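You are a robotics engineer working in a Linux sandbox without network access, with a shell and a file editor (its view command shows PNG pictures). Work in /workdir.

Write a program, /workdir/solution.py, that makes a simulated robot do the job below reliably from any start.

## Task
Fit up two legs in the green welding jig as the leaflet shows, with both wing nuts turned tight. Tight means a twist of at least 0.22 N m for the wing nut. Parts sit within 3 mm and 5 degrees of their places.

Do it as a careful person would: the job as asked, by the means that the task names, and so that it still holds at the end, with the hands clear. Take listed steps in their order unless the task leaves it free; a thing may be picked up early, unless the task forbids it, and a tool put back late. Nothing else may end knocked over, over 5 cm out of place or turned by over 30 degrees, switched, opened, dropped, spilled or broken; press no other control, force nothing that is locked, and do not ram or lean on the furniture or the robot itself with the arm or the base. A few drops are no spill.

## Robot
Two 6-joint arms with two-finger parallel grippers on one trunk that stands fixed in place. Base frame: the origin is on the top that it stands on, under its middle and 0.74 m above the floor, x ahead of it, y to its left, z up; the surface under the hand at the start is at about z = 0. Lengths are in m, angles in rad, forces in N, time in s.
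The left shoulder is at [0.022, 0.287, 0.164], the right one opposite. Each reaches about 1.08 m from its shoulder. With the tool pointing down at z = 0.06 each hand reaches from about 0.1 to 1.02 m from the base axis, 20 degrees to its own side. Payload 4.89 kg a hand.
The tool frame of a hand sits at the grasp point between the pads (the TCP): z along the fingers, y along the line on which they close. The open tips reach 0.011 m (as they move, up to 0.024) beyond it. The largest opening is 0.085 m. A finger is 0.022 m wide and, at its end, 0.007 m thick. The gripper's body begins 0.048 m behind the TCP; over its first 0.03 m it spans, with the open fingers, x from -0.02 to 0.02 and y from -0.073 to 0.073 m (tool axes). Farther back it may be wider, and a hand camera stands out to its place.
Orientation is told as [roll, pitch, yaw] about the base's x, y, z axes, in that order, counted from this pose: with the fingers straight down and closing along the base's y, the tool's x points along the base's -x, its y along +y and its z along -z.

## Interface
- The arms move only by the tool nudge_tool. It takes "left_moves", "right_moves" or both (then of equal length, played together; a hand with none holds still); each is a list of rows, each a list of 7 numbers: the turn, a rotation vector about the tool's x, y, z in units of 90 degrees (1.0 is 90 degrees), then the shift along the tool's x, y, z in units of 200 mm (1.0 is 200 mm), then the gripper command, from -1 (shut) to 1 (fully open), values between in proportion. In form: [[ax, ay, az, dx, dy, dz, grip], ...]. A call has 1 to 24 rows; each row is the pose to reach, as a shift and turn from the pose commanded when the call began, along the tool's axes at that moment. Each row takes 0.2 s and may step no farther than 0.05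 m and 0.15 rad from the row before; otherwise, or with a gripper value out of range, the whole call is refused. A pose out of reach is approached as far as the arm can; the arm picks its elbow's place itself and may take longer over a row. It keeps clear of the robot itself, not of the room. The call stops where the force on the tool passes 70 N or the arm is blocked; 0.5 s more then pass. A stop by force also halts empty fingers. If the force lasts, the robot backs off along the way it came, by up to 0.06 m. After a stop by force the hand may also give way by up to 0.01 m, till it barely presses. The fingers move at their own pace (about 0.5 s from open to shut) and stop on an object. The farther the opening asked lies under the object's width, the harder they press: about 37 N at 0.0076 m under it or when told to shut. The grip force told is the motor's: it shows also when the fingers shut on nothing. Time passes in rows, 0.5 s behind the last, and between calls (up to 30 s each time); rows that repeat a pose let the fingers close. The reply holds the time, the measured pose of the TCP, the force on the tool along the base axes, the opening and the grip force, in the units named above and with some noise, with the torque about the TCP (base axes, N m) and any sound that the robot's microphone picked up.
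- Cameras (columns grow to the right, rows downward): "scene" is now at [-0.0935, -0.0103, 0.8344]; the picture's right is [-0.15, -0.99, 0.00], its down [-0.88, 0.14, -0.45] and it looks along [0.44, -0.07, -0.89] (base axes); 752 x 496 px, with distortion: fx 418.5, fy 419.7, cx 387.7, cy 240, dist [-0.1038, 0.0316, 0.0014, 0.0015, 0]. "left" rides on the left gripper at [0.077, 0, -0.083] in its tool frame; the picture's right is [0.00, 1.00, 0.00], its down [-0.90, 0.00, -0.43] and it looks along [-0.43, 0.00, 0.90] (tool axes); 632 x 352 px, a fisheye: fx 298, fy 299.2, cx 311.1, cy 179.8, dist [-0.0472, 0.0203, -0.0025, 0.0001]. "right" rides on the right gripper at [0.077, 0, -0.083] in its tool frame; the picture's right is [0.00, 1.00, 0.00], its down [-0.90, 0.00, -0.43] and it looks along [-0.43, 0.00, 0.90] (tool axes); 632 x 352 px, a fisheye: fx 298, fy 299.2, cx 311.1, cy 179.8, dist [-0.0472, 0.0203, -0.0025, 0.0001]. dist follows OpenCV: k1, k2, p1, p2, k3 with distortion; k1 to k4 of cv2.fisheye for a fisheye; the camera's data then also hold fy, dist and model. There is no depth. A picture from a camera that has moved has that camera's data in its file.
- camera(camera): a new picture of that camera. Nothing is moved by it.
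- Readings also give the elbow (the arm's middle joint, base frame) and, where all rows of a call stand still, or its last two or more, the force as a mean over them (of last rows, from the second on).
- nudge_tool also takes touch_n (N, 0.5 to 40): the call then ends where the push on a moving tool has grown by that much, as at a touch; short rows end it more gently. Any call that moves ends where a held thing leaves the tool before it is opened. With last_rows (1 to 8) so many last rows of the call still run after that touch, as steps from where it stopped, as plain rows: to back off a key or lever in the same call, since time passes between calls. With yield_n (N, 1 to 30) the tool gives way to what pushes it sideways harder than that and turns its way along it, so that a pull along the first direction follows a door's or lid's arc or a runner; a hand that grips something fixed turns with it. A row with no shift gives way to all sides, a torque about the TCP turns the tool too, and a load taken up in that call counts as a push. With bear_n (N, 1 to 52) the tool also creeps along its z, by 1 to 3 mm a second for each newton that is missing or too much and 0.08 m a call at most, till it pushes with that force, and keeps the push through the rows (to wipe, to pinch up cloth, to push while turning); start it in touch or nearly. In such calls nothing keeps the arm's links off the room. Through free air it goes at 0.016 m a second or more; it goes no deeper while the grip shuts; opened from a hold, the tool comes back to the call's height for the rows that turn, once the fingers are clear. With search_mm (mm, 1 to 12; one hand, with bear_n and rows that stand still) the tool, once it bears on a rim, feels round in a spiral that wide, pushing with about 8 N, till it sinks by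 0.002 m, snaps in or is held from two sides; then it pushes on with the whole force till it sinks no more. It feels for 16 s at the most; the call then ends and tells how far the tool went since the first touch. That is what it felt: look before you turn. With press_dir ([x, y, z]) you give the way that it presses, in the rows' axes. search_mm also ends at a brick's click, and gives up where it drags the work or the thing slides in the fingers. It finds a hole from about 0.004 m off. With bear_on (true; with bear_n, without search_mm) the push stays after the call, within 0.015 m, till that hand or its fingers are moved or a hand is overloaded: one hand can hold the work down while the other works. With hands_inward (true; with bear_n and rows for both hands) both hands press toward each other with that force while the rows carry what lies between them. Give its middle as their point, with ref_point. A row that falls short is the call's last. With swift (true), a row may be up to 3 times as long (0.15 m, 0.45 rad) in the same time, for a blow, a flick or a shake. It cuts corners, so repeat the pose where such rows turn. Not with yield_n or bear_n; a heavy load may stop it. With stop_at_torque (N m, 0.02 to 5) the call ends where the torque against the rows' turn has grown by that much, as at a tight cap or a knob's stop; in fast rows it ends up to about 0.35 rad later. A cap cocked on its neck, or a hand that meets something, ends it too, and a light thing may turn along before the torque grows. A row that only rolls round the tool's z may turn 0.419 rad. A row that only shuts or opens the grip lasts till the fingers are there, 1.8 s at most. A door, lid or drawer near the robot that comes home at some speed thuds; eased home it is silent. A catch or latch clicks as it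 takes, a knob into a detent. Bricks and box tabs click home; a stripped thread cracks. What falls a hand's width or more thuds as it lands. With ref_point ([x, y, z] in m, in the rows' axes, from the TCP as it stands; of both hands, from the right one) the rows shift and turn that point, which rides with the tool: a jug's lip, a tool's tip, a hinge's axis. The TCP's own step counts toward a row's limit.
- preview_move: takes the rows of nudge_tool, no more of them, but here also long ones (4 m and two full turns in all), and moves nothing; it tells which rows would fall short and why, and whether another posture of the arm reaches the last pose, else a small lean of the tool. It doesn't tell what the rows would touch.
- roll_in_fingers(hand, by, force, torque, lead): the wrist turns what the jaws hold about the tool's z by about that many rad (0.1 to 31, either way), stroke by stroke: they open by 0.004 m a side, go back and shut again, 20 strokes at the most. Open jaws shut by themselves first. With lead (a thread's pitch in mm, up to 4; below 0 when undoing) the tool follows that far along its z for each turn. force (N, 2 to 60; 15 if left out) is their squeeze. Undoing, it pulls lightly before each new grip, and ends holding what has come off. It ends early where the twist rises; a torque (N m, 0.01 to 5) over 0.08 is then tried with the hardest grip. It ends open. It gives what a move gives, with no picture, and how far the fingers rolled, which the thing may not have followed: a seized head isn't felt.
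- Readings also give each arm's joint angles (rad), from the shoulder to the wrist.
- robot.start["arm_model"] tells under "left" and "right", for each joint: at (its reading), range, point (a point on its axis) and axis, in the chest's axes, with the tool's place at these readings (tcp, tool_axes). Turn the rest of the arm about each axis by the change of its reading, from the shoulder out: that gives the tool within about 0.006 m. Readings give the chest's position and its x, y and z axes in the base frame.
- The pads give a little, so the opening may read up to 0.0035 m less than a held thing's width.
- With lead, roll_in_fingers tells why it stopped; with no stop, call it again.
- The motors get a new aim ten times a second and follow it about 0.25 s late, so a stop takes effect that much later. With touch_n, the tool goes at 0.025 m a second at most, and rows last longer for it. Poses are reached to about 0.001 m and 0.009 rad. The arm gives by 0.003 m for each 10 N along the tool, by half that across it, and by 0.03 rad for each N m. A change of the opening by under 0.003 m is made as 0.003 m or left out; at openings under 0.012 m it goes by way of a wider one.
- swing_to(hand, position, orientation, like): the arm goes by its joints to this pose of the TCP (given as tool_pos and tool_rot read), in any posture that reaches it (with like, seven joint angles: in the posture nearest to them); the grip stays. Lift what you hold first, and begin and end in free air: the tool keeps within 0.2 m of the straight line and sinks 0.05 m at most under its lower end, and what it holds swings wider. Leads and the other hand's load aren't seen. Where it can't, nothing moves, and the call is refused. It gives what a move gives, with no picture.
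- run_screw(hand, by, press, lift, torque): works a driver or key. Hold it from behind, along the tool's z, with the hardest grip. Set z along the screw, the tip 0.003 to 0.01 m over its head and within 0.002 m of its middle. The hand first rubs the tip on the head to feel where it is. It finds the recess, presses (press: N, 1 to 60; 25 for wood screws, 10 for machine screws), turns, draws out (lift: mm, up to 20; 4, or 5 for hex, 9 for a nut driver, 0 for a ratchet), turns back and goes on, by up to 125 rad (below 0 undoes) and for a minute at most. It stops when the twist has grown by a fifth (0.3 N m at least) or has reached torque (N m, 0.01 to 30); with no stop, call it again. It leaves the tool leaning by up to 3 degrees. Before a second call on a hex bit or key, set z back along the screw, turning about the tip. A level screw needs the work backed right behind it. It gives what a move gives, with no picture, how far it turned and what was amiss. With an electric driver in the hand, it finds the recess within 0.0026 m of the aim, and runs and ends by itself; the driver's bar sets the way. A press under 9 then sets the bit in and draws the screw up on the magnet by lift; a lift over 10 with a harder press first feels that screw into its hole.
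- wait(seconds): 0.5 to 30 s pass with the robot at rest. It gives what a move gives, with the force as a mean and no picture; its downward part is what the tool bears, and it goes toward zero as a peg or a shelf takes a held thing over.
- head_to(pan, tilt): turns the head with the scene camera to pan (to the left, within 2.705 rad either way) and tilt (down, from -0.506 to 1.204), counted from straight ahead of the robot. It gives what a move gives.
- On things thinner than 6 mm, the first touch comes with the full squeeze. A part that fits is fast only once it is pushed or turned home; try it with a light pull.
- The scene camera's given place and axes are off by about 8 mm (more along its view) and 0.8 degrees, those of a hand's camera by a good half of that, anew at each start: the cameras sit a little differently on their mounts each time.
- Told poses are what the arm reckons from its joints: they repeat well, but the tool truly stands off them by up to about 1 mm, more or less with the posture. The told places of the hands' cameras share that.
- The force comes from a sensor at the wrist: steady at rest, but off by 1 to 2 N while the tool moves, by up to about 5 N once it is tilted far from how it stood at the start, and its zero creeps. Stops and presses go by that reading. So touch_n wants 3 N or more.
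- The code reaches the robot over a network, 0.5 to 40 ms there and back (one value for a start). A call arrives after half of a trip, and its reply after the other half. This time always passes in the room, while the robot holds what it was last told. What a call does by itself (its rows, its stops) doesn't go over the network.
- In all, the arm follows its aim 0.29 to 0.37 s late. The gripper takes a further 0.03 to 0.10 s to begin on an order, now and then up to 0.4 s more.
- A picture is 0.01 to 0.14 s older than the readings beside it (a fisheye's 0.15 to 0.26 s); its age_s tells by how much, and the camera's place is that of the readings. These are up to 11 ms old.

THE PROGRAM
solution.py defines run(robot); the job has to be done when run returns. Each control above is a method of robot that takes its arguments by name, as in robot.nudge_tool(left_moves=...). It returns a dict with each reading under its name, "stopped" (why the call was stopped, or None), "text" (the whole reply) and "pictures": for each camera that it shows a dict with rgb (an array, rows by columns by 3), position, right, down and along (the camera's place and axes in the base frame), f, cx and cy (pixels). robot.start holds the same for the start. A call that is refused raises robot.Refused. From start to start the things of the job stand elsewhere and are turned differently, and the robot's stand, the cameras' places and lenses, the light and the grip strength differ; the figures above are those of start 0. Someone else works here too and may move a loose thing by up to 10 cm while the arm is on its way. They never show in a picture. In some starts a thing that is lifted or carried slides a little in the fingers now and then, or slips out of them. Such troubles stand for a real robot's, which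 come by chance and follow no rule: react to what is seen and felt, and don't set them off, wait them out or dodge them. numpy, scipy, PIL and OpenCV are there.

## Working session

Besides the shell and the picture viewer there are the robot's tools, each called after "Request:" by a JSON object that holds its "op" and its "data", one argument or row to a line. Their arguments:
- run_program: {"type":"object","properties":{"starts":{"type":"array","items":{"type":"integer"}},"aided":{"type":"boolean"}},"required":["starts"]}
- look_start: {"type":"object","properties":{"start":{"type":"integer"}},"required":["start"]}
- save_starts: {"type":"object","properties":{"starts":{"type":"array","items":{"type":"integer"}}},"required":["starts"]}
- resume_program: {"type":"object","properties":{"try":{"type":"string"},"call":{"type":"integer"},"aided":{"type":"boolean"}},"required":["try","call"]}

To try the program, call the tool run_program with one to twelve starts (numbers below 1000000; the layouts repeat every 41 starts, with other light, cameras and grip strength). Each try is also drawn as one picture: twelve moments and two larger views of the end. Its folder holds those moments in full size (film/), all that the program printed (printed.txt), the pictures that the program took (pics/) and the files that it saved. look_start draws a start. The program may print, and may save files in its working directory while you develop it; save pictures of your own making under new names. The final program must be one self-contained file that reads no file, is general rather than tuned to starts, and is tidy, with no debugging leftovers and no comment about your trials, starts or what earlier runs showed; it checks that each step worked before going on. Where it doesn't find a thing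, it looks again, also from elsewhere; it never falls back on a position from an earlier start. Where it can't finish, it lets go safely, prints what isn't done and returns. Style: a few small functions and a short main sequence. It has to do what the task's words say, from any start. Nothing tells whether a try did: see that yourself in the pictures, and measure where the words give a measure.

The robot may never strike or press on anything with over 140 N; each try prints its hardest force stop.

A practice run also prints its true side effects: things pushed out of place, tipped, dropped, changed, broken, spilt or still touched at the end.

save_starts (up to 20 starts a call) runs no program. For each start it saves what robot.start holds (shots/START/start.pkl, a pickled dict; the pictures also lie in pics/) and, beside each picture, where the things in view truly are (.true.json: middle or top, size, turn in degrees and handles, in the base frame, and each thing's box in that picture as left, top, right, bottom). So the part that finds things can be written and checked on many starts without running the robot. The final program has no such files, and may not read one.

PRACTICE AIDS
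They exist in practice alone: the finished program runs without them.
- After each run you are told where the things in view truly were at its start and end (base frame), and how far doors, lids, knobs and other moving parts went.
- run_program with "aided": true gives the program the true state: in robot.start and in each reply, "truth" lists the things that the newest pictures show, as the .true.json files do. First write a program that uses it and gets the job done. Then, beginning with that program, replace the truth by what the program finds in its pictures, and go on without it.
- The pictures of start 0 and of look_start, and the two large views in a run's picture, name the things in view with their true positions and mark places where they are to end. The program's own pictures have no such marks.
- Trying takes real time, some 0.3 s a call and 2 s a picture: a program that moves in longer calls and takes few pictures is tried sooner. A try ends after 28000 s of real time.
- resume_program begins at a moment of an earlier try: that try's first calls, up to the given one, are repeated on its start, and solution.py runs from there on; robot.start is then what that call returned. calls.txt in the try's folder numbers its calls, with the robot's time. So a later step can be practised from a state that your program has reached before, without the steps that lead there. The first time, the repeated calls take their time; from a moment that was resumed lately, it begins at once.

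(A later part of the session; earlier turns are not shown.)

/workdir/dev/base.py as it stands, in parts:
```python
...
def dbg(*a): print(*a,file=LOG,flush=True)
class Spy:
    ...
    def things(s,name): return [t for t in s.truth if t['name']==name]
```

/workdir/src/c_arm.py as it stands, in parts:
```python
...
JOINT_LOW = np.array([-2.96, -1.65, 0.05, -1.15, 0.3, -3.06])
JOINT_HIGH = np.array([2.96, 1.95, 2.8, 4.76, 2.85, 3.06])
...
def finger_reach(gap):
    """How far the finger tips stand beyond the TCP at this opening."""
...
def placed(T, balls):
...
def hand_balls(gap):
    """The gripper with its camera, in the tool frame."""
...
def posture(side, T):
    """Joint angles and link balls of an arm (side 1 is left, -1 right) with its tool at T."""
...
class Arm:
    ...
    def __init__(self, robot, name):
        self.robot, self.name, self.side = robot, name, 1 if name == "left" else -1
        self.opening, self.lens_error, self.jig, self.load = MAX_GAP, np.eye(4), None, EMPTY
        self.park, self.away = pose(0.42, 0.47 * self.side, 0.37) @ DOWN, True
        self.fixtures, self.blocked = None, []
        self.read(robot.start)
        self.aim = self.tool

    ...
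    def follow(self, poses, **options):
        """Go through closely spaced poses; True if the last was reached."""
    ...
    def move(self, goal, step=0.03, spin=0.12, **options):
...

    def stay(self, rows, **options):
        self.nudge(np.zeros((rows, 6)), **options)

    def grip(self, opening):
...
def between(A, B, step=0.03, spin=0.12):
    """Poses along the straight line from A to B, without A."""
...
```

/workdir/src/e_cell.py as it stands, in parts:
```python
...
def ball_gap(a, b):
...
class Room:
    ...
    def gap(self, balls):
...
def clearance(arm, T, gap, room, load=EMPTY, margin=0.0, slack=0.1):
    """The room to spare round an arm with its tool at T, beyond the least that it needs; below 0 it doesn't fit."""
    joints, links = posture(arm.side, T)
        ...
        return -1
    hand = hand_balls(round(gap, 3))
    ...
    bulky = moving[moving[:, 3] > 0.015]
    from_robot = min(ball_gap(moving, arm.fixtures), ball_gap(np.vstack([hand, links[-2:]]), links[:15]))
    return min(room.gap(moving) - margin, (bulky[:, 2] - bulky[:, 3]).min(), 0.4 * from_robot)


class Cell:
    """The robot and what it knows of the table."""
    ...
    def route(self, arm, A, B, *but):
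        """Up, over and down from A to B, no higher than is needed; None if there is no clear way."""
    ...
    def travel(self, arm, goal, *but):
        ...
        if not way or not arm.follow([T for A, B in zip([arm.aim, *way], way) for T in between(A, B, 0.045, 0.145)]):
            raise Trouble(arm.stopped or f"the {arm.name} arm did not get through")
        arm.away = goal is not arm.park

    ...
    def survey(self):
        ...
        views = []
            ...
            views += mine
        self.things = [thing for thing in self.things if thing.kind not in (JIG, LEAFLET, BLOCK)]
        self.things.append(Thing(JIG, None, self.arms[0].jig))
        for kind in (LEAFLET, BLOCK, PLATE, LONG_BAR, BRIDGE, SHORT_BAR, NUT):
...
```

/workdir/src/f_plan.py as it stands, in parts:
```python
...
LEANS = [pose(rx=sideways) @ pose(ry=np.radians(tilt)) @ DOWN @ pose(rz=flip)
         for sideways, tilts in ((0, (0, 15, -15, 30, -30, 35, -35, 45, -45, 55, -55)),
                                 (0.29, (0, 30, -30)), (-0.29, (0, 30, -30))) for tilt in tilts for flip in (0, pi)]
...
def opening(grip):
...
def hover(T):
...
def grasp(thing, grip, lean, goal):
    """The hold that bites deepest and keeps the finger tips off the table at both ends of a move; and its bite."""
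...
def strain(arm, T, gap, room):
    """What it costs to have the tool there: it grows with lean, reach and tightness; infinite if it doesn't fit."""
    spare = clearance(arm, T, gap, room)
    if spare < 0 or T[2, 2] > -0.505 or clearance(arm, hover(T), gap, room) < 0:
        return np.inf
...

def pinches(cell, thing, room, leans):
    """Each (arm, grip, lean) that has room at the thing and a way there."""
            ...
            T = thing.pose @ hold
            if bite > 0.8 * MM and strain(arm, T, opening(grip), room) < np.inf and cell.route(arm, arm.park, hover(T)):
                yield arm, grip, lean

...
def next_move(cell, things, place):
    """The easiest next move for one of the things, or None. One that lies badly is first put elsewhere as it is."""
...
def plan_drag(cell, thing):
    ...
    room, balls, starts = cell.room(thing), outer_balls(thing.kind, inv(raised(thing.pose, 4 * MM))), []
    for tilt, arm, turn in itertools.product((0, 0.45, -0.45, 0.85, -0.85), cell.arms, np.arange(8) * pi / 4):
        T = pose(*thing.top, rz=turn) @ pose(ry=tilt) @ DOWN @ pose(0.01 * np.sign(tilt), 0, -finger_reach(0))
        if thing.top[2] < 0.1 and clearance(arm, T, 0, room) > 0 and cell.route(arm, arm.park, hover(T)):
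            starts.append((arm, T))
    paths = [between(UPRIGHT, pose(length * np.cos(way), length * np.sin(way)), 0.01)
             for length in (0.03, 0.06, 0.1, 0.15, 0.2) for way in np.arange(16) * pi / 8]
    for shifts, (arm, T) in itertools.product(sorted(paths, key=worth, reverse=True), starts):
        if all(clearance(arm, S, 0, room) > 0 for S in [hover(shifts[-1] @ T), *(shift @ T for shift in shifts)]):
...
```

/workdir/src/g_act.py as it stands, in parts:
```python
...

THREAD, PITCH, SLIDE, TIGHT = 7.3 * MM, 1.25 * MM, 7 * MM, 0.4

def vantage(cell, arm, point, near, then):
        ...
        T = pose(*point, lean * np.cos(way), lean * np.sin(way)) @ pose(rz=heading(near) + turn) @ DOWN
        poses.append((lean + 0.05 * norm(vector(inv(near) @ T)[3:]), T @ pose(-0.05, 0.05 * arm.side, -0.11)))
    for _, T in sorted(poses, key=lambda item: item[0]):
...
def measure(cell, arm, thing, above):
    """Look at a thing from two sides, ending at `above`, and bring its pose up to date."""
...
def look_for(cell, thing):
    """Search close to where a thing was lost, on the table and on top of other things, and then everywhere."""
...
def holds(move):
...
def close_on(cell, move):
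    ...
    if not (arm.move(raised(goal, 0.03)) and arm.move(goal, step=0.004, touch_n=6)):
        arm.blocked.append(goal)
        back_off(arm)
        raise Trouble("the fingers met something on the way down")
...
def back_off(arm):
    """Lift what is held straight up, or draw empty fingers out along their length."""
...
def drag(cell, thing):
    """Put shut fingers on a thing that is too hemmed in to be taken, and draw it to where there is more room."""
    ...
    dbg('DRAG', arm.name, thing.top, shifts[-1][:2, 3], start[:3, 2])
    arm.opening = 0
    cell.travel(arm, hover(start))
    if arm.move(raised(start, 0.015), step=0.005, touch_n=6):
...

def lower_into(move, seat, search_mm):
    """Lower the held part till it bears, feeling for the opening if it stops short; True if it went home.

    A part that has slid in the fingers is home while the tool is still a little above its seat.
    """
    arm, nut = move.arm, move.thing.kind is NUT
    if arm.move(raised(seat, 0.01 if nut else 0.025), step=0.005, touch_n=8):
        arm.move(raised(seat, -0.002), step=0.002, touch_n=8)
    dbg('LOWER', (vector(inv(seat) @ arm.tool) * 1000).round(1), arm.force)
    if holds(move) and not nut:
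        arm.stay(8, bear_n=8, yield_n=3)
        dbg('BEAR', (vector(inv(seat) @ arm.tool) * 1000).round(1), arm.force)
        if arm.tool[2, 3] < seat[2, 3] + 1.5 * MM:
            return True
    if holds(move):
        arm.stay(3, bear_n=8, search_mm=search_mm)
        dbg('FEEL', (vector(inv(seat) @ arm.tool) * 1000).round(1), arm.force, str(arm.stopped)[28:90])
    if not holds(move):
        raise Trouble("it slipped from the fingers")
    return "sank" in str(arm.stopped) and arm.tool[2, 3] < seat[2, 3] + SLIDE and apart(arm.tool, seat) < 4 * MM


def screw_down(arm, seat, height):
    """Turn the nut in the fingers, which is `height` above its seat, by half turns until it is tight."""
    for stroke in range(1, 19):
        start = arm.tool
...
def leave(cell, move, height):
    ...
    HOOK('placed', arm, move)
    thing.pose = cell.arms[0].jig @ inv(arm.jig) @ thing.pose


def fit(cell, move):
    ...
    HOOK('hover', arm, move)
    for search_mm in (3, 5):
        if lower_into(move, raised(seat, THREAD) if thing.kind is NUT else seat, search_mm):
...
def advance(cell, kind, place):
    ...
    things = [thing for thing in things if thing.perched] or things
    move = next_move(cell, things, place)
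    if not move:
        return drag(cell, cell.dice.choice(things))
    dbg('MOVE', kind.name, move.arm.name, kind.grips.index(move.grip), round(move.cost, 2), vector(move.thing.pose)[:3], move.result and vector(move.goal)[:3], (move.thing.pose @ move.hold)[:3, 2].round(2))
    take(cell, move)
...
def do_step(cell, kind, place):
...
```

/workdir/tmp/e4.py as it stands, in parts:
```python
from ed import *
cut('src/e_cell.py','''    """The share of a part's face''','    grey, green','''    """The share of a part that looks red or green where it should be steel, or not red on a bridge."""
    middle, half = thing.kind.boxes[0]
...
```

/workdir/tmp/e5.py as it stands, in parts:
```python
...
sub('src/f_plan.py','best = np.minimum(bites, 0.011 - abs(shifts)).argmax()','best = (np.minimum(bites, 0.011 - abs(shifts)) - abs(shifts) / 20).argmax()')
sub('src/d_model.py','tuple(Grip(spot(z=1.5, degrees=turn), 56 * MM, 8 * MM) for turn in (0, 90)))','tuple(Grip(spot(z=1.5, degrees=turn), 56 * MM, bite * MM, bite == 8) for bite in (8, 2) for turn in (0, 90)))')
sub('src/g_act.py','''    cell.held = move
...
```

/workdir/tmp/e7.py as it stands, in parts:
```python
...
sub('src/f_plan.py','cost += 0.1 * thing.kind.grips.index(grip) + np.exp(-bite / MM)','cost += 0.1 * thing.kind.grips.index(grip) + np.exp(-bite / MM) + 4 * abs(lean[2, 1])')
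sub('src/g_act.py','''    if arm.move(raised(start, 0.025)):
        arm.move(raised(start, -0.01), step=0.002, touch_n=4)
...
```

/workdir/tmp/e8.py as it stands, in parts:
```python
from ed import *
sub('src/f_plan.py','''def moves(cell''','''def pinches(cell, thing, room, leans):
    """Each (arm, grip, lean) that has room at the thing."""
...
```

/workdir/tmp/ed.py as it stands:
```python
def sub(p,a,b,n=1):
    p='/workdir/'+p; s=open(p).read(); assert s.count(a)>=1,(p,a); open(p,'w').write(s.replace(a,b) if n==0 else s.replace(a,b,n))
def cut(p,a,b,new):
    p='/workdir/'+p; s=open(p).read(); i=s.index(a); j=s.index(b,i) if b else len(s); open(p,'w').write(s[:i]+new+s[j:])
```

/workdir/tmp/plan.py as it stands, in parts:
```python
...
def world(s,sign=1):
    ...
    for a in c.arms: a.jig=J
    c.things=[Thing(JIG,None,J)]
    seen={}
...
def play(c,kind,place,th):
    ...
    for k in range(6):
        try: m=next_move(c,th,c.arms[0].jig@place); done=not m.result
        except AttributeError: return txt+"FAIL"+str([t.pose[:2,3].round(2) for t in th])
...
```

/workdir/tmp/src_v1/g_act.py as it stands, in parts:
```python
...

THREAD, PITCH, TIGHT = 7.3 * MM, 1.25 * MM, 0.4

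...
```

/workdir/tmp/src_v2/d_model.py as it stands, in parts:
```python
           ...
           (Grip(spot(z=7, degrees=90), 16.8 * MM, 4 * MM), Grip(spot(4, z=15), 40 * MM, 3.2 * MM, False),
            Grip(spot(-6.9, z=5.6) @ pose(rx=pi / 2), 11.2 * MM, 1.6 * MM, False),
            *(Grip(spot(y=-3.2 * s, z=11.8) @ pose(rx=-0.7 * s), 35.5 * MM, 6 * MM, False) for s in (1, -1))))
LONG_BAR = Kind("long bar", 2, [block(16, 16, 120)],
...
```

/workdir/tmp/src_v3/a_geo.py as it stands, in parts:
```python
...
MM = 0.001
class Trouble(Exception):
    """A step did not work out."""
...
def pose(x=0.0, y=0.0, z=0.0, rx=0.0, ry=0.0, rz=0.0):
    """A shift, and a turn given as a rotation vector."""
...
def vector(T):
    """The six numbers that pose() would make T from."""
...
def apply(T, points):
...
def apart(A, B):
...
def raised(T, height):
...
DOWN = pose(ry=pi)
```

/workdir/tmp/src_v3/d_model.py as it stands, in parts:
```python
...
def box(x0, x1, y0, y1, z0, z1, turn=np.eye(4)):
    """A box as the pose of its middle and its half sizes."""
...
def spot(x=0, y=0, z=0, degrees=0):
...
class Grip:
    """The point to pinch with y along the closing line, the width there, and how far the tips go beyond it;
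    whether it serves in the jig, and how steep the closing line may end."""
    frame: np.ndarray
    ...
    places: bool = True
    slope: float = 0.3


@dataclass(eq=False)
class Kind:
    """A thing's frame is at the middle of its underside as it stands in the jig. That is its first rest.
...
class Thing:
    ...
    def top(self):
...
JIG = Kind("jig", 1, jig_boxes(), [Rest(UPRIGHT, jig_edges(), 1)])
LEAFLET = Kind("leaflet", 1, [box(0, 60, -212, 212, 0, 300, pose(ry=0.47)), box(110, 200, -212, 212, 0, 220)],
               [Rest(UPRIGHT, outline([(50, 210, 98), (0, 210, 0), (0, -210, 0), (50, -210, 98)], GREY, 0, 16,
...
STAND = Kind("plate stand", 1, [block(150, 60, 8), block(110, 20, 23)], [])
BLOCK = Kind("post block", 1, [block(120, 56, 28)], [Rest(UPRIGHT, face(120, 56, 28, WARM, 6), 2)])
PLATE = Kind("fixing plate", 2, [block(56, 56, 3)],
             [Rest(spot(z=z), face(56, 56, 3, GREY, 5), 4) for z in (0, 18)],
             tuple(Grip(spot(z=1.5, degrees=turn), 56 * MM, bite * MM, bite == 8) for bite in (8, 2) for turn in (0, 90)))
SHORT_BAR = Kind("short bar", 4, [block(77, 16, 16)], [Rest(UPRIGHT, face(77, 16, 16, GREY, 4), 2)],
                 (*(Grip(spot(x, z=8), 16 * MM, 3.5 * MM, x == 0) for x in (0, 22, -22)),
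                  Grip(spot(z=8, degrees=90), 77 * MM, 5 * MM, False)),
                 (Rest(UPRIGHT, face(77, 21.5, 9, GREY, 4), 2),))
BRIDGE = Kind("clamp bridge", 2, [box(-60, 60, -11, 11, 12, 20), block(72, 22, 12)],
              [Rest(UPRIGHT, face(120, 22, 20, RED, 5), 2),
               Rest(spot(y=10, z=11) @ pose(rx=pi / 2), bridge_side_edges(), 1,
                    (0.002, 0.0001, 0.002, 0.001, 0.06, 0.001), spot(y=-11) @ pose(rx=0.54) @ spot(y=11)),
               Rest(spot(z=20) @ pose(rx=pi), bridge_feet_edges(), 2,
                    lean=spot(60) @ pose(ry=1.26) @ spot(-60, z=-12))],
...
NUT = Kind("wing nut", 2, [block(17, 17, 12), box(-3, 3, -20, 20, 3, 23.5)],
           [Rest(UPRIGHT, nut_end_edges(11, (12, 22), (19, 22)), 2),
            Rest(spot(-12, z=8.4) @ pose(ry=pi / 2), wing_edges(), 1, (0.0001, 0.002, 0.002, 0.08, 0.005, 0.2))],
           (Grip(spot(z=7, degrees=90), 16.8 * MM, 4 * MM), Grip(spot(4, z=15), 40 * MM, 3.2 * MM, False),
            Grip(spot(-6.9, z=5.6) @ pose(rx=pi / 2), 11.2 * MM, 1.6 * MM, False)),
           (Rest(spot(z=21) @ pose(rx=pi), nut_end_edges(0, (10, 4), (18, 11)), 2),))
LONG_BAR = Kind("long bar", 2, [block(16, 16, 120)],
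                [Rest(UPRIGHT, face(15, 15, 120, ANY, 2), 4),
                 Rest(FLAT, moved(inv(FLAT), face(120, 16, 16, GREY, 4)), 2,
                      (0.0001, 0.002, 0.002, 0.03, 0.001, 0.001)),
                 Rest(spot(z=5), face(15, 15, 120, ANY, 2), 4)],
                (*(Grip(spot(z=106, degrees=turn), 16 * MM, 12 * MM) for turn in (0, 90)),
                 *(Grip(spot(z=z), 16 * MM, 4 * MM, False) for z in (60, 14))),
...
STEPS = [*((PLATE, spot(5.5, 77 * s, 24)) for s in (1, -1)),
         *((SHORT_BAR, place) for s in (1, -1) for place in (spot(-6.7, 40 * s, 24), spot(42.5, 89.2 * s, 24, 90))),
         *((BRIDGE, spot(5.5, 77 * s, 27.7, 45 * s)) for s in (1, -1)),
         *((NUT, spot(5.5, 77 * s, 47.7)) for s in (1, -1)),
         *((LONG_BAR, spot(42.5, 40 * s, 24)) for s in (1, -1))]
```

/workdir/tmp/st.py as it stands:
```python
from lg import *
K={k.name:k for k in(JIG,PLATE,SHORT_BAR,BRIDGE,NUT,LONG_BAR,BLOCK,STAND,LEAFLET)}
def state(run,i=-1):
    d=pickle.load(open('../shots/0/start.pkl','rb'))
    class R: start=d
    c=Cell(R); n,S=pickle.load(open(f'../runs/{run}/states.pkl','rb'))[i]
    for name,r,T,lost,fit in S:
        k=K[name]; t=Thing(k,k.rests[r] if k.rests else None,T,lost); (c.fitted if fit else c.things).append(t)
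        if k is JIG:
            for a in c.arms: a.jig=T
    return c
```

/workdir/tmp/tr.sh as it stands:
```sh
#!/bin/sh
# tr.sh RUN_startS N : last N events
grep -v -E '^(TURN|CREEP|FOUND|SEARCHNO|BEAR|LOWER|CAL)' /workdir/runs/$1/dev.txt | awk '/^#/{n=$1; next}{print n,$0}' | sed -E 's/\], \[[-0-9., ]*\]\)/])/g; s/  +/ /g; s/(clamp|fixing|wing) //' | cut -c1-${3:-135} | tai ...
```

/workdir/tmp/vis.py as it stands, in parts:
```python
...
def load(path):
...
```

```bash
cd /workdir/tmp; cat > e.py <<'EOF'
from ed import *
# bench
sub('src/d_model.py','LEAFLET = Kind(','''BENCH = Kind("wall and table edges, as seen from the jig", 1,
             [box(435, 600, -1500, 1500, 0, 1500), box(-600, -420, -900, 900, 0, 10),
              box(-420, 435, 630, 900, 0, 10), box(-420, 435, -900, -630, 0, 10)], [])
LEAFLET = Kind(''')
sub('src/d_model.py','Grip(spot(z=106, degrees=turn), 16 * MM, 12 * MM)','Grip(spot(z=97, degrees=turn), 16 * MM, 11 * MM)')
sub('src/e_cell.py','''not in (JIG, LEAFLET, BLOCK)]
        self.things.append(Thing(JIG, None, self.arms[0].jig))''','''not in (JIG, BENCH, LEAFLET, BLOCK)]
        self.things += [Thing(kind, None, self.arms[0].jig) for kind in (JIG, BENCH)]''')
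# poses that failed, daring
sub('src/c_arm.py','self.fixtures, self.blocked = None, []','self.fixtures, self.daring, self.blocked = None, 0.0, []')
sub('src/c_arm.py','''    def stay(self''','''    def failures(self, T):
        """How often the way to this pose, or on down from it, was blocked."""
        steps = [vector(inv(T) @ other) for other in self.blocked]
        return sum(norm(step[:3]) < 0.015 and norm(step[3:]) < 0.1 for step in steps)

    def stay(self''')
sub('src/e_cell.py','0.4 * from_robot)','0.4 * (from_robot + arm.daring))')
sub('src/e_cell.py','''            raise Trouble(arm.stopped or f"the {arm.name} arm did not get through")''','''            arm.blocked.append(goal)
            raise Trouble(arm.stopped or f"the {arm.name} arm did not get through")''')
cut('src/f_plan.py','    spare = clearance(arm, T, gap, room)\n','def pinches','''    spare, failed = clearance(arm, T, gap, room), arm.failures(hover(T))
    if spare < 0 or failed > 1 or T[2, 2] > -0.505 or clearance(arm, hover(T), gap, room) < 0:
        return np.inf
    return 1 + T[2, 2] + 0.7 * apart(T, pose(0.06, 0.42 * arm.side)) ** 3 + 1.5 * np.exp(-spare / 0.004) + failed


''')
sub('src/g_act.py','''        poses.append((lean + 0.05 * norm(vector(inv(near) @ T)[3:]), T @ pose(-0.05, 0.05 * arm.side, -0.11)))''',
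'''        T = T @ pose(-0.05, 0.05 * arm.side, -0.11)
        poses.append((lean + 0.05 * norm(vector(inv(near) @ T)[3:]) + arm.failures(T), T))''')
sub('src/g_act.py','arm.blocked.append(goal)','arm.blocked.append(hover(goal))')
sub('src/g_act.py','''    move = next_move(cell, things, place)
    if not move:
        return drag(cell, cell.dice.choice(things))
''','''    for daring in (0, 0.015):  # where the robot's body is too near, the arm stops short by itself
        for arm in cell.arms:
            arm.daring = daring
        if move := next_move(cell, things, place):
            break
    else:
        return drag(cell, cell.dice.choice(things))
''')
# drag
sub('src/f_plan.py','''    for tilt, arm, turn in itertools.product((0, 0.45''','''    x, y, _ = (thing.pose @ thing.kind.boxes[0][0])[:3, 3]
    for tilt, arm, turn in itertools.product((0, 0.45''')
sub('src/f_plan.py','''        T = pose(*thing.top, rz=turn) @ pose(ry=tilt) @ DOWN @ pose(0.01 * np.sign(tilt), 0, -finger_reach(0))
        if thing.top[2] < 0.1 and clearance(arm, T, 0, room) > 0 and cell.route(arm, arm.park, hover(T)):
            starts.append((arm, T))
''','''        T = pose(x, y, thing.top[2], rz=turn) @ pose(ry=tilt) @ DOWN @ pose(0.01 * np.sign(tilt), 0, -finger_reach(0))
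        if thing.top[2] < 0.1 and strain(arm, T, 0, room) < np.inf and cell.route(arm, arm.park, hover(T)):
            starts.append((strain(arm, T, 0, room) + cell.doubt * cell.dice.random(), arm, T))
    starts.sort(key=lambda start: start[0])
''')
sub('src/f_plan.py','for shifts, (arm, T) in itertools.product(','for shifts, (_, arm, T) in itertools.product(')
cut('src/g_act.py','    arm.opening = 0\n    cell.travel(arm, hover(start))','def lower_into','''    arm.opening, hold = 0, inv(thing.pose) @ start
    measure(cell, arm, thing, hover(start))
    start[:2, 3] = (thing.pose @ hold)[:2, 3]
    if arm.move(raised(start, 0.02), step=0.005, touch_n=6):
        arm.move(raised(start, -0.01), step=0.002, touch_n=4)
    touch = arm.tool
    for shift in shifts:
        if arm.tool[2, 3] > touch[2, 3] - 6 * MM:
            arm.move(raised(shift @ touch, arm.aim[2, 3] - touch[2, 3]), step=0.003, bear_n=6,
                     press_dir=(-touch[2, :3]).tolist())
    thing.pose, thing.lost = pose(*(arm.tool - touch)[:2, 3]) @ thing.pose, True
    cell.doubt += 0.05
    back_off(arm)


''')
# seating
cut('src/g_act.py','def lower_into','def screw_down','''def lower_into(move, seat, search_mm):
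    """Lower the held part till it bears, feeling for the opening if it stops short; True if it seems to be home.

    A part that has slid in the fingers is home while the tool is still above its seat.
    """
    arm, kind = move.arm, move.thing.kind
    if arm.move(raised(seat, 0.01 if kind is NUT else 0.025), step=0.005, touch_n=8):
        arm.move(raised(seat, -0.002), step=0.002, touch_n=8)
    dbg('LOWER', (vector(inv(seat) @ arm.tool) * 1000).round(1), arm.force)
    if holds(move) and kind is not NUT:
        arm.stay(8, bear_n=8, yield_n=3)
        dbg('BEAR', (vector(inv(seat) @ arm.tool) * 1000).round(1), arm.force)
    before, high = np.inf, arm.tool[2, 3] - seat[2, 3]
    home, slide = high < 1.5 * MM and kind is not NUT, 22 * MM if kind is LONG_BAR else 7 * MM
    while search_mm and holds(move) and not home and high < before - 4 * MM:
        arm.stay(3, bear_n=8, search_mm=search_mm)
        dbg('FEEL', (vector(inv(seat) @ arm.tool) * 1000).round(1), arm.force, str(arm.stopped)[28:90])
        before, high = high, arm.tool[2, 3] - seat[2, 3]
        home = "sank" in str(arm.stopped) and high < (slide if high > before - 4 * MM else 1.5 * MM)
    if not holds(move):
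        raise Trouble("it slipped from the fingers")
    return (home or not search_mm and high < slide) and apart(arm.tool, seat) < 4 * MM


''')
sub('src/g_act.py','for search_mm in (3, 5):','for search_mm in (3, 5, 0):')
sub('src/g_act.py','THREAD, PITCH, SLIDE, TIGHT = 7.3 * MM, 1.25 * MM, 7 * MM, 0.4','THREAD, PITCH, TIGHT = 7.3 * MM, 1.25 * MM, 0.4')
sub('src/g_act.py','''    thing.pose = cell.arms[0].jig @ inv(arm.jig) @ thing.pose
''','''    if thing.kind is LONG_BAR:  # the pictures tell where its top is, the holder where its foot is
        lean = Rotation.align_vectors([thing.top - place[:3, 3]], [thing.pose[:3, 2]])[0].as_rotvec()
        thing.pose = pose(*thing.top, *lean) @ pose(*-thing.top) @ thing.pose
    thing.pose = cell.arms[0].jig @ inv(arm.jig) @ thing.pose
''')
sub('tmp/plan.py','c.things=[Thing(JIG,None,J)]','c.things=[Thing(JIG,None,J),Thing(BENCH,None,J)]')
sub('tmp/plan.py',"        try: m=next_move(c,th,c.arms[0].jig@place); done=not m.result","        for d in (0,.015):\n            for a in c.arms: a.daring=d\n            if m:=next_move(c,th,c.arms[0].jig@place): break\n        if d: txt+='DARE'\n        try: done=not m.result")
sub('tmp/st.py','(JIG,PLATE','(JIG,BENCH,PLATE')
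EOF
python3 e.py; cd ..; cat > dev/e6.py <<'EOF'
def HOOK(*a): pass
RUN,STEP,MODE='024_start37',9,'drag'
def run(robot):
    robot=Spy(robot); c=Cell(robot)
    K={k.name:k for k in(JIG,BENCH,PLATE,SHORT_BAR,BRIDGE,NUT,LONG_BAR,BLOCK,STAND,LEAFLET)}
    for name,r,T,lost,fit in pickle.load(open(f'/workdir/runs/{RUN}/states.pkl','rb'))[-1][1]:
        k=K[name]; t=Thing(k,k.rests[r] if k.rests else None,T,lost); (c.fitted if fit else c.things).append(t)
        if k is JIG: c.things.append(Thing(BENCH,None,T))
    A=pickle.load(open(f'/workdir/runs/{RUN}/log.pkl','rb'))[1]
    for a in c.arms: a.lens_error,a.jig=A[a.name]
    t=[t for t in c.things if t.kind is NUT][0]; t.pose=pose(-.002,.007)@t.pose
    c.arms[0].away=False
    if MODE=='drag':
        drag(c,t); print(robot.things('wing nut')[0]['centre'])
    for kind,place in STEPS[STEP:]: print(kind.name,do_step(c,kind,place))
EOF
./build.sh dev/base.py dev/e6.py
```

```text
1233 solution.py
```

Request:
{"op": "resume_program", "data": {
  "try": "024_start37",
  "call": 447,
  "aided": true
}}

```text
start 37: the program crashed; ended at 894 s after 0 calls; force stops 0; side effects: none; picture: runs/026_start37/film.png
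truly, at the start (base frame, m): fixing plate middle [0.294, 0.246, 0.02], turned -99.0 degrees; short bar middle [0.233, 0.363, 0.008], turned -94.0 degrees; short bar middle [0.176, 0.277, 0.008], turned -64.0 degrees; long bar middle [0.302, -0.317, 0.065], turned -120.0 degrees; clamp bridge middle [0.039, -0.23, 0.01], turned 54.0 degrees; fixing plate middle [0.28, 0.157, 0.02], turned -99.0 degrees; short bar middle [0.074, 0.187, 0.008], turned -120.0 degrees; short bar middle [0.09, 0.1, 0.008], turned -124.0 degrees; long bar middle [0.272, -0.369, 0.065], turned -120.0 degrees; clamp bridge middle [0.368, -0.092, 0.01], turned 139.0 degrees; wing nut middle [0.171, -0.357, 0.009], turned -166.0 degrees; wing nut middle [0.094, -0.133, 0.009], turned 13.0 degrees; leaflet middle [0.548, -0.115, 0.133], turned -86.0 degrees; post block middle [0.287, -0.343, 0.014], turned -120.0 degrees; plate stand middle [0.287, 0.202, 0.012], turned -99.0 degrees
truly, at the end (base frame, m): fixing plate middle [0.244, 0.027, 0.026], turned 180.0 degrees; short bar middle [0.28, 0.039, 0.032], turned -180.0 degrees; short bar middle [0.231, -0.09, 0.032], turned 90.0 degrees; long bar middle [0.302, -0.317, 0.065], turned -120.0 degrees; clamp bridge middle [0.242, -0.128, 0.038], turned 135.0 degrees; fixing plate middle [0.243, -0.128, 0.026], turned 180.0 degrees; short bar middle [0.231, -0.01, 0.032], turned -90.0 degrees; short bar middle [0.28, -0.139, 0.032], turned 0.0 degrees; long bar middle [0.272, -0.369, 0.065], turned -120.0 degrees; clamp bridge middle [0.242, 0.028, 0.038], turned 45.0 degrees; wing nut middle [0.171, -0.357, 0.009], turned -166.0 degrees; wing nut middle [0.243, 0.027, 0.06], turned 157.0 degrees; plate stand middle [0.287, 0.202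, 0.012], turned -99.0 degrees; leaflet middle [0.548, -0.115, 0.133], turned -86.0 degrees; post block middle [0.287, -0.343, 0.014], turned -120.0 degrees
Traceback (most recent call last):
  File "solution.py", line 1232, in run
    drag(c,t); print(robot.things('wing nut')[0]['centre'])
    ~~~~^^^^^
  File "solution.py", line 1021, in drag
    arm, start, shifts = plan_drag(cell, thing)
                         ~~~~~~~~~^^^^^^^^^^^^^
  File "solution.py", line 891, in plan_drag
    raise Trouble("no way to take it was found")
<run_path>.Trouble: no way to take it was found
```

```bash
cd /workdir/tmp; cat > t.py <<'EOF'
from st import *
c=state('024_start37'); t=[t for t in c.things if t.kind is NUT][0]; c.things.append(Thing(BENCH,None,c.arms[0].jig))
t.pose=pose(-.002,.007)@t.pose
room=c.room(t); res=[]
def parts(arm,T,gap):
    j,links=posture(arm.side,T); hand=hand_balls(round(gap,3)); hand=placed(T,hand+np.outer(np.clip(-hand[:,2]*.06,.0015,.006),(0,0,0,1)))
    mv=np.vstack([hand,links[7:]+(0,0,0,.012)]); b=mv[mv[:,3]>.015]
    return np.array([min((j-JOINT_LOW).min(),(JOINT_HIGH-j).min())/10,room.gap(mv),(b[:,2]-b[:,3]).min(),ball_gap(mv,arm.fixtures),ball_gap(np.vstack([hand,links[-2:]]),links[:15])])
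x, y, _ = (t.pose @ NUT.boxes[0][0])[:3, 3]; print(x,y)
for arm in c.arms:
  res=[]
  for tilt,turn in itertools.product((0,.3,-.3,.45,-.45,.65,-.65,.85,-.85,1,-1),np.arange(16)*pi/8):
    T = pose(x, y, t.top[2], rz=turn) @ pose(ry=tilt) @ DOWN @ pose(0.01 * np.sign(tilt), 0, -finger_reach(0))
    p=parts(arm,T,0)-(.01,0,0,0,0); res.append((p.min(),arm.name,tilt,round(turn,2),(p*1000).round(),T[:3,2].round(2)))
  for r in sorted(res,key=lambda r:-r[0])[:6]: print(*r[1:])
for a in c.arms: a.daring=.015
for a,g,l in pinches(c,t,room,LEANS):
    T=t.pose@grasp(t,g,l,t.pose)[0]; print(a.name,NUT.grips.index(g),T[:3,2].round(2),strain(a,T,opening(g),room))
EOF
python3 t.py
```

```text
0.1721993568894239 -0.3608878688431149
left -1 3.93 [ 20. -10. -15.  -9. 284.] [-0.6  -0.6  -0.54]
left -0.65 2.36 [-15.  -2.  33. -10. 298.] [-0.43  0.43 -0.8 ]
left 0.85 5.5 [-15. -16.  36. -15. 288.] [-0.53  0.53 -0.66]
left -0.85 2.36 [-15. -16.   6.  -0. 316.] [-0.53  0.53 -0.66]
left 1 5.5 [-15. -17.  18.   3. 304.] [-0.6   0.6  -0.54]
left -1 2.36 [-15. -17. -15.   3. 317.] [-0.6   0.6  -0.54]
right 1 1.18 [ 16.  20.  18. 163.  23.] [-0.32 -0.78 -0.54]
right 0.85 1.18 [  9.  19.  36. 181.  21.] [-0.29 -0.69 -0.66]
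right 1 1.57 [ 7. 21. 18. 95. 23.] [-0.   -0.84 -0.54]
right -0.85 4.32 [  9.   8.   6. 181.  21.] [-0.29 -0.69 -0.66]
right -0.85 4.71 [ -0.   1.   6. 126.  21.] [-0.   -0.75 -0.66]
right 0.85 1.57 [ -0.  39.  36. 126.  21.] [-0.   -0.75 -0.66]
```

```bash
cd /workdir/tmp; cat > e.py <<'EOF'
from ed import *
sub('src/c_arm.py','self.fixtures, self.daring, self.blocked = None, 0.0, []','self.fixtures, self.blocked = None, []')
sub('src/e_cell.py','0.4 * (from_robot + arm.daring))','0.4 * from_robot)')
sub('src/e_cell.py','''    from_robot = min(ball_gap(moving, arm.fixtures), ball_gap(np.vstack([hand, links[-2:]]), links[:15]))
''','''    padded = np.maximum(np.vstack([hand, links[-2:]]), (-np.inf, -np.inf, -np.inf, 0.015))
    from_robot = min(ball_gap(moving, arm.fixtures), ball_gap(padded, links[:15]))
''')
cut('src/g_act.py','    for daring in (0, 0.015)',"    dbg('MOVE'",'''    move = next_move(cell, things, place)
    if not move:
        return drag(cell, cell.dice.choice(things))
''')
sub('src/f_plan.py','cell.arms, np.arange(8) * pi / 4):\n        T = pose(x, y','cell.arms, np.arange(16) * pi / 8):\n        T = pose(x, y')
sub('tmp/plan.py',"        for d in (0,.015):\n            for a in c.arms: a.daring=d\n            if m:=next_move(c,th,c.arms[0].jig@place): break\n        if d: txt+='DARE'\n        try: done=not m.result","        try: m=next_move(c,th,c.arms[0].jig@place); done=not m.result")
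EOF
python3 e.py; cd ..; ./build.sh dev/base.py dev/e6.py
```

```text
1230 solution.py
```

Request:
{"op": "resume_program", "data": {
  "try": "024_start37",
  "call": 447,
  "aided": true
}}

```text
start 37: the program ran to its end; ended at 1593 s after 384 calls; force stops 0; side effects: none; picture: runs/027_start37/film.png
truly, at the start (base frame, m): fixing plate middle [0.294, 0.246, 0.02], turned -99.0 degrees; short bar middle [0.233, 0.363, 0.008], turned -94.0 degrees; short bar middle [0.176, 0.277, 0.008], turned -64.0 degrees; long bar middle [0.302, -0.317, 0.065], turned -120.0 degrees; clamp bridge middle [0.039, -0.23, 0.01], turned 54.0 degrees; fixing plate middle [0.28, 0.157, 0.02], turned -99.0 degrees; short bar middle [0.074, 0.187, 0.008], turned -120.0 degrees; short bar middle [0.09, 0.1, 0.008], turned -124.0 degrees; long bar middle [0.272, -0.369, 0.065], turned -120.0 degrees; clamp bridge middle [0.368, -0.092, 0.01], turned 139.0 degrees; wing nut middle [0.171, -0.357, 0.009], turned -166.0 degrees; wing nut middle [0.094, -0.133, 0.009], turned 13.0 degrees; leaflet middle [0.548, -0.115, 0.133], turned -86.0 degrees; post block middle [0.287, -0.343, 0.014], turned -120.0 degrees; plate stand middle [0.287, 0.202, 0.012], turned -99.0 degrees
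truly, at the end (base frame, m): fixing plate middle [0.244, 0.027, 0.026], turned 180.0 degrees; short bar middle [0.28, 0.039, 0.032], turned -180.0 degrees; short bar middle [0.231, -0.09, 0.032], turned 90.0 degrees; long bar middle [0.28, -0.01, 0.084], turned -180.0 degrees; clamp bridge middle [0.242, -0.128, 0.038], turned 135.0 degrees; fixing plate middle [0.243, -0.128, 0.026], turned 180.0 degrees; short bar middle [0.231, -0.01, 0.032], turned -90.0 degrees; short bar middle [0.28, -0.139, 0.032], turned 0.0 degrees; long bar middle [0.28, -0.09, 0.084], turned 0.0 degrees; clamp bridge middle [0.242, 0.028, 0.038], turned 45.0 degrees; wing nut middle [0.171, -0.354, 0.008], turned -168.0 degrees; wing nut middle [0.243, 0.027, 0.06], turned 157.0 degrees; leaflet middle [0.548, -0.115, 0.133], turned -86.0 degrees; post block middle [0.287, -0.343, 0.014], turned -120.0 degrees; plate stand middle [0.287, 0.202, 0.012], turned -99.0 degrees
[0.173, -0.356, 0.008]
wing nut False
long bar True
long bar True
```

```bash
cd /workdir/tmp; ./tr.sh 027_start37 400 150 | head -20; grep -A26 "^DRAG" ../runs/027_start37/dev.txt | head -30 | grep -v "wait\|camera" | sed -E 's/stopped in row/@/; s/the force on the tool//; s/T \[[^]]*\] //; s/.press_dir[^}]*//' | cut -c1-170
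```

```text
 DRAG right [ 0.1706 -0.3532 0.01 ] [0. 0.1] [-0.2875 -0.6941 -0.66 ]
#6 MEASURE nut 0.93 1.0 [ -0. -0.1 0.6 -16.9 0.1 -175. ]
#27 DRAG right [ 0.1727 -0.3522 0.01 ] [0. 0.1] [-0. -0.7513 -0.66 ]
#33 MEASURE nut 0.91 1.0 [ -0.1 -0.5 -0.2 -32. 7.6 -12.9]
#54 DRAG right [ 0.1729 -0.3529 0.01 ] [0. 0.1] [-0. -0.7513 -0.66 ]
#60 MEASURE nut 0.91 0.97 [ -0.1 -0.7 0.1 -41.6 6.7 -34.5]
#82 DRAG right [ 0.173 -0.3536 0.01 ] [-0.0574 0.1386] [-0.2875 -0.6941 -0.66 ]
#88 MEASURE nut 0.91 0.95 [ -0.1 -0.3 -0.3 -33. 5.6 -23.3]
#109 DRAG right [ 0.1703 -0.3494 0.01 ] [-0.0574 0.1386] [-0. -0.7513 -0.66 ]
#115 MEASURE nut 0.92 0.76 [ 0. -0.6 -0. -18.9 0.1 8.4]
#135 DRAG right [ 0.1705 -0.3515 0.01 ] [0. 0.1] [-0. -0.7513 -0.66 ]
#141 MEASURE nut 0.91 0.66 [ 0.1 -1.1 1.3 -56.5 -7.3 15.6]
#161 DRAG right [ 0.1701 -0.3496 0.01 ] [-0.0765 0.1848] [-0.2875 -0.6941 -0.66 ]
#167 MEASURE nut 0.92 0.9 [ 0.1 -1.2 -0.5 -47.5 -2.9 -32.5]
#187 DRAG right [ 0.1706 -0.3502 0.01 ] [-0.0574 0.1386] [-0. -0.7513 -0.66 ]
#193 MEASURE nut 0.92 0.74 [-0.1 0.3 0.8 17.5 3.7 84.8]
#217 DRAG right [ 0.17 -0.3499 0.01 ] [0. 0.1] [-0. -0.7513 -0.66 ]
#223 MEASURE nut 0.92 0.76 [ 0. -1.6 0.2 -73.8 -0.4 11.1]
#244 DRAG right [ 0.1704 -0.3492 0.01 ] [0. 0.1] [-0. -0.7513 -0.66 ]
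#250 MEASURE nut 0.91 0.77 [ -0.1 -0.9 -0.2 -40.9 0.5 -52.7]
DRAG right [ 0.1706 -0.3532  0.01  ] [0.  0.1] [-0.2875 -0.6941 -0.66  ]
#1 t903.7 nudge r 11  [0.2338, -0.2947, 0.1063] [-0.112, 0.278, 1.157] F [0.0, 0.6, -0.3] gap 0.0 27.5
#4 t907.6 nudge r 11  [0.1885, -0.3222, 0.0891] [0.0, 0.85, 1.18] F [-0.5, 1.0, 0.2] gap 0.0 27.7
MEASURE wing nut 0.93 1.0 [  -0.    -0.1    0.6  -16.9    0.1 -175. ]
#7 t911.3 nudge r 10 {'touch_n': 6} [0.173, -0.3506, 0.0532] [0.0, 0.846, 1.18] F [-0.2, 1.7, 0.4] gap 0.0 28.2
#8 t913.5 nudge r 15 {'touch_n': 4} [0.1735, -0.3505, 0.0408] [0.0, 0.849, 1.18] F [-0.5, 1.4, 0.4] gap 0.0 28.5 @ 9 (right hand):  changed by as much as was asked; the c
#9 t914.9 nudge r 4 {'bear_n': 6, } [0.1728, -0.3421, 0.0399] [0.0, 0.849, 1.18] F [-0.5, 1.3, 0.0] gap 0.0 28.1
#10 t916.3 nudge r 4 {'bear_n': 6, } [0.1739, -0.3316, 0.0358] [0.0, 0.849, 1.18] F [-0.5, 1.1, -0.1] gap 0.0 28.6
#11 t917.5 nudge r 3 {'bear_n': 6, } [0.174, -0.3229, 0.0317] [-0.002, 0.846, 1.18] F [-0.6, 1.3, 0.3] gap 0.0 27.9
#12 t919.5 nudge r 7  [0.1847, -0.2955, 0.0885] [-0.002, 0.845, 1.18] F [-0.8, 1.4, -0.1] gap 0.0 27.6
#13 t922.4 nudge r 11  [0.2222, -0.3452, 0.1766] [-0.113, 0.277, 0.394] F [-0.7, 0.6, -0.7] gap 0.0 28.0
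#16 t927.2 nudge r 16  [0.2187, -0.3099, 0.1902] [0.0, 0.004, 1.67] F [-0.1, -0.1, -0.3] gap 0.0 28.2
#19 t930.5 nudge r 8  [0.2244, -0.2641, 0.1901] [0.002, 0.0, 2.14] F [-0.1, -0.3, -0.1] gap 0.0 28.6
#22 t933.4 nudge r 6  [0.1727, -0.2224, 0.1901] [-0.002, 0.0, 2.615] F [-0.2, 0.0, -0.7] gap 0.0 27.9
#25 t937.2 nudge r 11  [0.1966, -0.248, 0.19] [0.002, 0.0, 1.517] F [-0.6, 0.1, -0.6] gap 0.0 27.9
--
DRAG right [ 0.1727 -0.3522  0.01  ] [0.  0.1] [-0.     -0.7513 -0.66  ]
#28 t947.5 nudge r 7  [0.223, -0.2721, 0.1009] [0.0, 0.305, 1.567] F [-0.4, 0.5, -0.2] gap 0.0 27.7
```

```bash
cd /workdir/tmp; cat > e.py <<'EOF'
from ed import *
cut('src/g_act.py','    for shift in shifts:\n','    thing.pose, thing.lost = pose(*(arm.tool - touch)','''    for shift in shifts[2::3]:
        if arm.tool[2, 3] > touch[2, 3] - 6 * MM:
            way = between(arm.aim, raised(shift @ touch, arm.aim[2, 3] - touch[2, 3]), 0.004)
            arm.follow([arm.aim] * 6 + way, bear_n=8, press_dir=(-touch[2, :3]).tolist())
''')
sub('dev/e6.py',"    for kind,place in STEPS[STEP:]: print(kind.name,do_step(c,kind,place))","    if MODE!='drag':\n      for kind,place in STEPS[STEP:]: print(kind.name,do_step(c,kind,place))")
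sub('dev/e6.py',"drag(c,t); print(","drag(c,t); look_for(c,t); print(")
EOF
python3 e.py; cd ..; ./build.sh dev/base.py dev/e6.py
```

```text
1231 solution.py
```

Request:
{"op": "resume_program", "data": {
  "try": "024_start37",
  "call": 447,
  "aided": true
}}

```text
start 37: the program ran to its end; ended at 944 s after 27 calls; force stops 0; side effects: none; picture: runs/028_start37/film.png
truly, at the start (base frame, m): fixing plate middle [0.294, 0.246, 0.02], turned -99.0 degrees; short bar middle [0.233, 0.363, 0.008], turned -94.0 degrees; short bar middle [0.176, 0.277, 0.008], turned -64.0 degrees; long bar middle [0.302, -0.317, 0.065], turned -120.0 degrees; clamp bridge middle [0.039, -0.23, 0.01], turned 54.0 degrees; fixing plate middle [0.28, 0.157, 0.02], turned -99.0 degrees; short bar middle [0.074, 0.187, 0.008], turned -120.0 degrees; short bar middle [0.09, 0.1, 0.008], turned -124.0 degrees; long bar middle [0.272, -0.369, 0.065], turned -120.0 degrees; clamp bridge middle [0.368, -0.092, 0.01], turned 139.0 degrees; wing nut middle [0.171, -0.357, 0.009], turned -166.0 degrees; wing nut middle [0.094, -0.133, 0.009], turned 13.0 degrees; leaflet middle [0.548, -0.115, 0.133], turned -86.0 degrees; post block middle [0.287, -0.343, 0.014], turned -120.0 degrees; plate stand middle [0.287, 0.202, 0.012], turned -99.0 degrees
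truly, at the end (base frame, m): fixing plate middle [0.244, 0.027, 0.026], turned 180.0 degrees; short bar middle [0.28, 0.039, 0.032], turned -180.0 degrees; short bar middle [0.231, -0.09, 0.032], turned 90.0 degrees; long bar middle [0.302, -0.317, 0.065], turned -120.0 degrees; clamp bridge middle [0.242, -0.128, 0.038], turned 135.0 degrees; fixing plate middle [0.243, -0.128, 0.026], turned 180.0 degrees; short bar middle [0.231, -0.01, 0.032], turned -90.0 degrees; short bar middle [0.28, -0.139, 0.032], turned 0.0 degrees; long bar middle [0.272, -0.369, 0.065], turned -120.0 degrees; clamp bridge middle [0.242, 0.028, 0.038], turned 45.0 degrees; wing nut middle [0.169, -0.352, 0.008], turned -165.0 degrees; wing nut middle [0.243, 0.027, 0.06], turned 157.0 degrees; post block middle [0.287, -0.343, 0.014], turned -120.0 degrees; leaflet middle [0.548, -0.115, 0.133], turned -86.0 degrees
[0.169, -0.352, 0.008]
```

```bash
cd /workdir/tmp; grep -A22 "^DRAG" $(ls -d ../runs/* | tail -1)/dev.txt | head -30 | grep -v "wait\|camera" | sed -E 's/stopped in row/@/; s/the force on the tool//; s/.press_dir[^}]*//' | cut -c1-170
```

```text
DRAG right [ 0.1706 -0.3532  0.01  ] [0.  0.1] [-0.2875 -0.6941 -0.66  ]
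#1 t903.4 nudge r 11  [0.2343, -0.2947, 0.1064] [-0.115, 0.276, 1.155] F [-0.2, 0.9, -0.1] T [-0.1, -0.06, -0.01] gap 0.0 27.5
#4 t907.2 nudge r 11  [0.1887, -0.3227, 0.089] [-0.004, 0.85, 1.182] F [-0.4, 1.7, 0.3] T [-0.09, -0.14, 0.08] gap 0.0 27.7
MEASURE wing nut 0.93 1.0 [  -0.1   -0.6    0.5  -44.7    2.5 -185. ]
#7 t910.9 nudge r 10 {'touch_n': 6} [0.1722, -0.3505, 0.053] [-0.003, 0.848, 1.18] F [-0.5, 1.7, 0.4] T [-0.09, -0.13, 0.1] gap 0.0 28.2
#8 t913.1 nudge r 15 {'touch_n': 4} [0.1728, -0.3504, 0.0409] [-0.005, 0.848, 1.18] F [-0.8, 1.2, 1.3] T [-0.13, -0.18, 0.13] gap 0.0 28.1 @ 9 (right hand):  changed by a
#9 t916.3 nudge r 13 {'bear_n': 8, } [0.1718, -0.3232, 0.0358] [-0.005, 0.846, 1.174] F [-0.4, 1.0, 0.0] T [-0.07, -0.13, 0.06] gap 0.0 28.1
#10 t919.6 nudge r 13 {'bear_n': 8, } [0.1727, -0.2974, 0.0239] [-0.005, 0.86, 1.179] F [-1.8, -4.8, 9.4] T [-0.26, -0.07, 0.08] gap 0.0 27.9
#11 t921.6 nudge r 7  [0.1842, -0.2685, 0.0786] [-0.005, 0.848, 1.18] F [-0.7, 1.4, 0.0] T [-0.12, -0.16, 0.09] gap 0.0 28.4
#12 t926.4 nudge r 21  [0.1594, -0.2498, 0.19] [0.0, 0.002, 1.988] F [-0.2, 0.0, -0.5] T [0.02, -0.05, 0.01] gap 0.0 27.6
#15 t929.1 nudge r 5  [0.2192, -0.2855, 0.19] [0.007, -0.003, 1.67] F [-0.7, 0.2, -0.3] T [-0.05, -0.09, -0.01] gap 0.0 27.6
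#18 t933.1 nudge r 12  [0.1711, -0.2485, 0.1895] [0.0, -0.005, 2.929] F [-0.2, -0.6, -0.7] T [0.09, -0.04, 0.0] gap 0.0 27.8
#21 t936.0 nudge r 6  [0.1293, -0.2297, 0.1901] [0.002, 0.006, -2.884] F [-0.1, -0.3, -0.7] T [0.05, -0.04, -0.01] gap 0.0 27.8
```

```bash
cd /workdir/tmp; cat > e.py <<'EOF'
from ed import *
sub('src/d_model.py','''    whether it serves in the jig, and how steep the closing line may end."""''','''    whether it serves in the jig, how steep the closing line may end, and how far the fingers may point along z."""''')
sub('src/d_model.py','''    slope: float = 0.3
''','''    slope: float = 0.3
    rise: float = 1.0
''')
sub('src/d_model.py','''11.2 * MM, 1.6 * MM, False)),''','''11.2 * MM, 1.6 * MM, False),
            *(Grip(spot(4, 17.6 * s, 20.7) @ pose(rx=-0.436 * s), 10 * MM, 3.2 * MM, False, rise=0.15) for s in (1, -1))),''')
sub('src/f_plan.py','''            if bite > 0.8 * MM and strain(arm, T, opening(grip), room) < np.inf and cell.route(arm, arm.park, hover(T)):
''','''            fits = bite > 0.8 * MM and hold[2, 2] < grip.rise and strain(arm, T, opening(grip), room) < np.inf
            if fits and cell.route(arm, arm.park, hover(T)):
''')
sub('dev/e6.py',"9,'drag'","9,'step'")
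sub('dev/e6.py',"STEPS[STEP:]","STEPS[STEP:STEP+1]")
EOF
python3 e.py; cat > t.py <<'EOF'
from st import *
c=state('024_start37'); t=[t for t in c.things if t.kind is NUT][0]; c.things.append(Thing(BENCH,None,c.arms[0].jig))
t.pose=pose(-.002,.007)@t.pose
room=c.room(t)
for a,g,l in pinches(c,t,room,LEANS):
    h,b=grasp(t,g,l,t.pose); T=t.pose@h; print(a.name,NUT.grips.index(g),T[:3,2].round(2),round(strain(a,T,opening(g),room),2),round(b*1000,1),(apply(h,[0,0,finger_reach(.01)])*1000).round(1))
EOF
python3 t.py; cd ..; ./build.sh dev/base.py dev/e6.py
```

```text
right 4 [-0.15 -0.69 -0.71] 0.45 1.4 [ -1.5 -13.3  13.4]
right 4 [-0.17 -0.8  -0.57] 0.57 1.5 [ -2.8 -13.6  14.4]
1234 solution.py
```

Request:
{"op": "resume_program", "data": {
  "try": "024_start37",
  "call": 447,
  "aided": true
}}

```text
start 37: the program ran to its end; ended at 936 s after 26 calls; force stops 0; side effects: none; picture: runs/029_start37/film.png
truly, at the start (base frame, m): fixing plate middle [0.294, 0.246, 0.02], turned -99.0 degrees; short bar middle [0.233, 0.363, 0.008], turned -94.0 degrees; short bar middle [0.176, 0.277, 0.008], turned -64.0 degrees; long bar middle [0.302, -0.317, 0.065], turned -120.0 degrees; clamp bridge middle [0.039, -0.23, 0.01], turned 54.0 degrees; fixing plate middle [0.28, 0.157, 0.02], turned -99.0 degrees; short bar middle [0.074, 0.187, 0.008], turned -120.0 degrees; short bar middle [0.09, 0.1, 0.008], turned -124.0 degrees; long bar middle [0.272, -0.369, 0.065], turned -120.0 degrees; clamp bridge middle [0.368, -0.092, 0.01], turned 139.0 degrees; wing nut middle [0.171, -0.357, 0.009], turned -166.0 degrees; wing nut middle [0.094, -0.133, 0.009], turned 13.0 degrees; leaflet middle [0.548, -0.115, 0.133], turned -86.0 degrees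; post block middle [0.287, -0.343, 0.014], turned -120.0 degrees; plate stand middle [0.287, 0.202, 0.012], turned -99.0 degrees
truly, at the end (base frame, m): fixing plate middle [0.244, 0.027, 0.026], turned 180.0 degrees; short bar middle [0.28, 0.039, 0.032], turned -180.0 degrees; short bar middle [0.231, -0.09, 0.032], turned 90.0 degrees; long bar middle [0.302, -0.317, 0.065], turned -120.0 degrees; clamp bridge middle [0.242, -0.128, 0.038], turned 135.0 degrees; fixing plate middle [0.243, -0.128, 0.026], turned 180.0 degrees; short bar middle [0.231, -0.01, 0.032], turned -90.0 degrees; short bar middle [0.28, -0.139, 0.032], turned 0.0 degrees; long bar middle [0.272, -0.369, 0.065], turned -120.0 degrees; clamp bridge middle [0.242, 0.028, 0.038], turned 45.0 degrees; wing nut middle [0.155, -0.354, 0.008], turned 81.0 degrees; wing nut middle [0.243, 0.027, 0.06], turned 157.0 degrees; post block middle [0.287, -0.343, 0.014], turned -120.0 degrees; leaflet middle [0.548, -0.115, 0.133], turned -86.0 degrees
wing nut False
```

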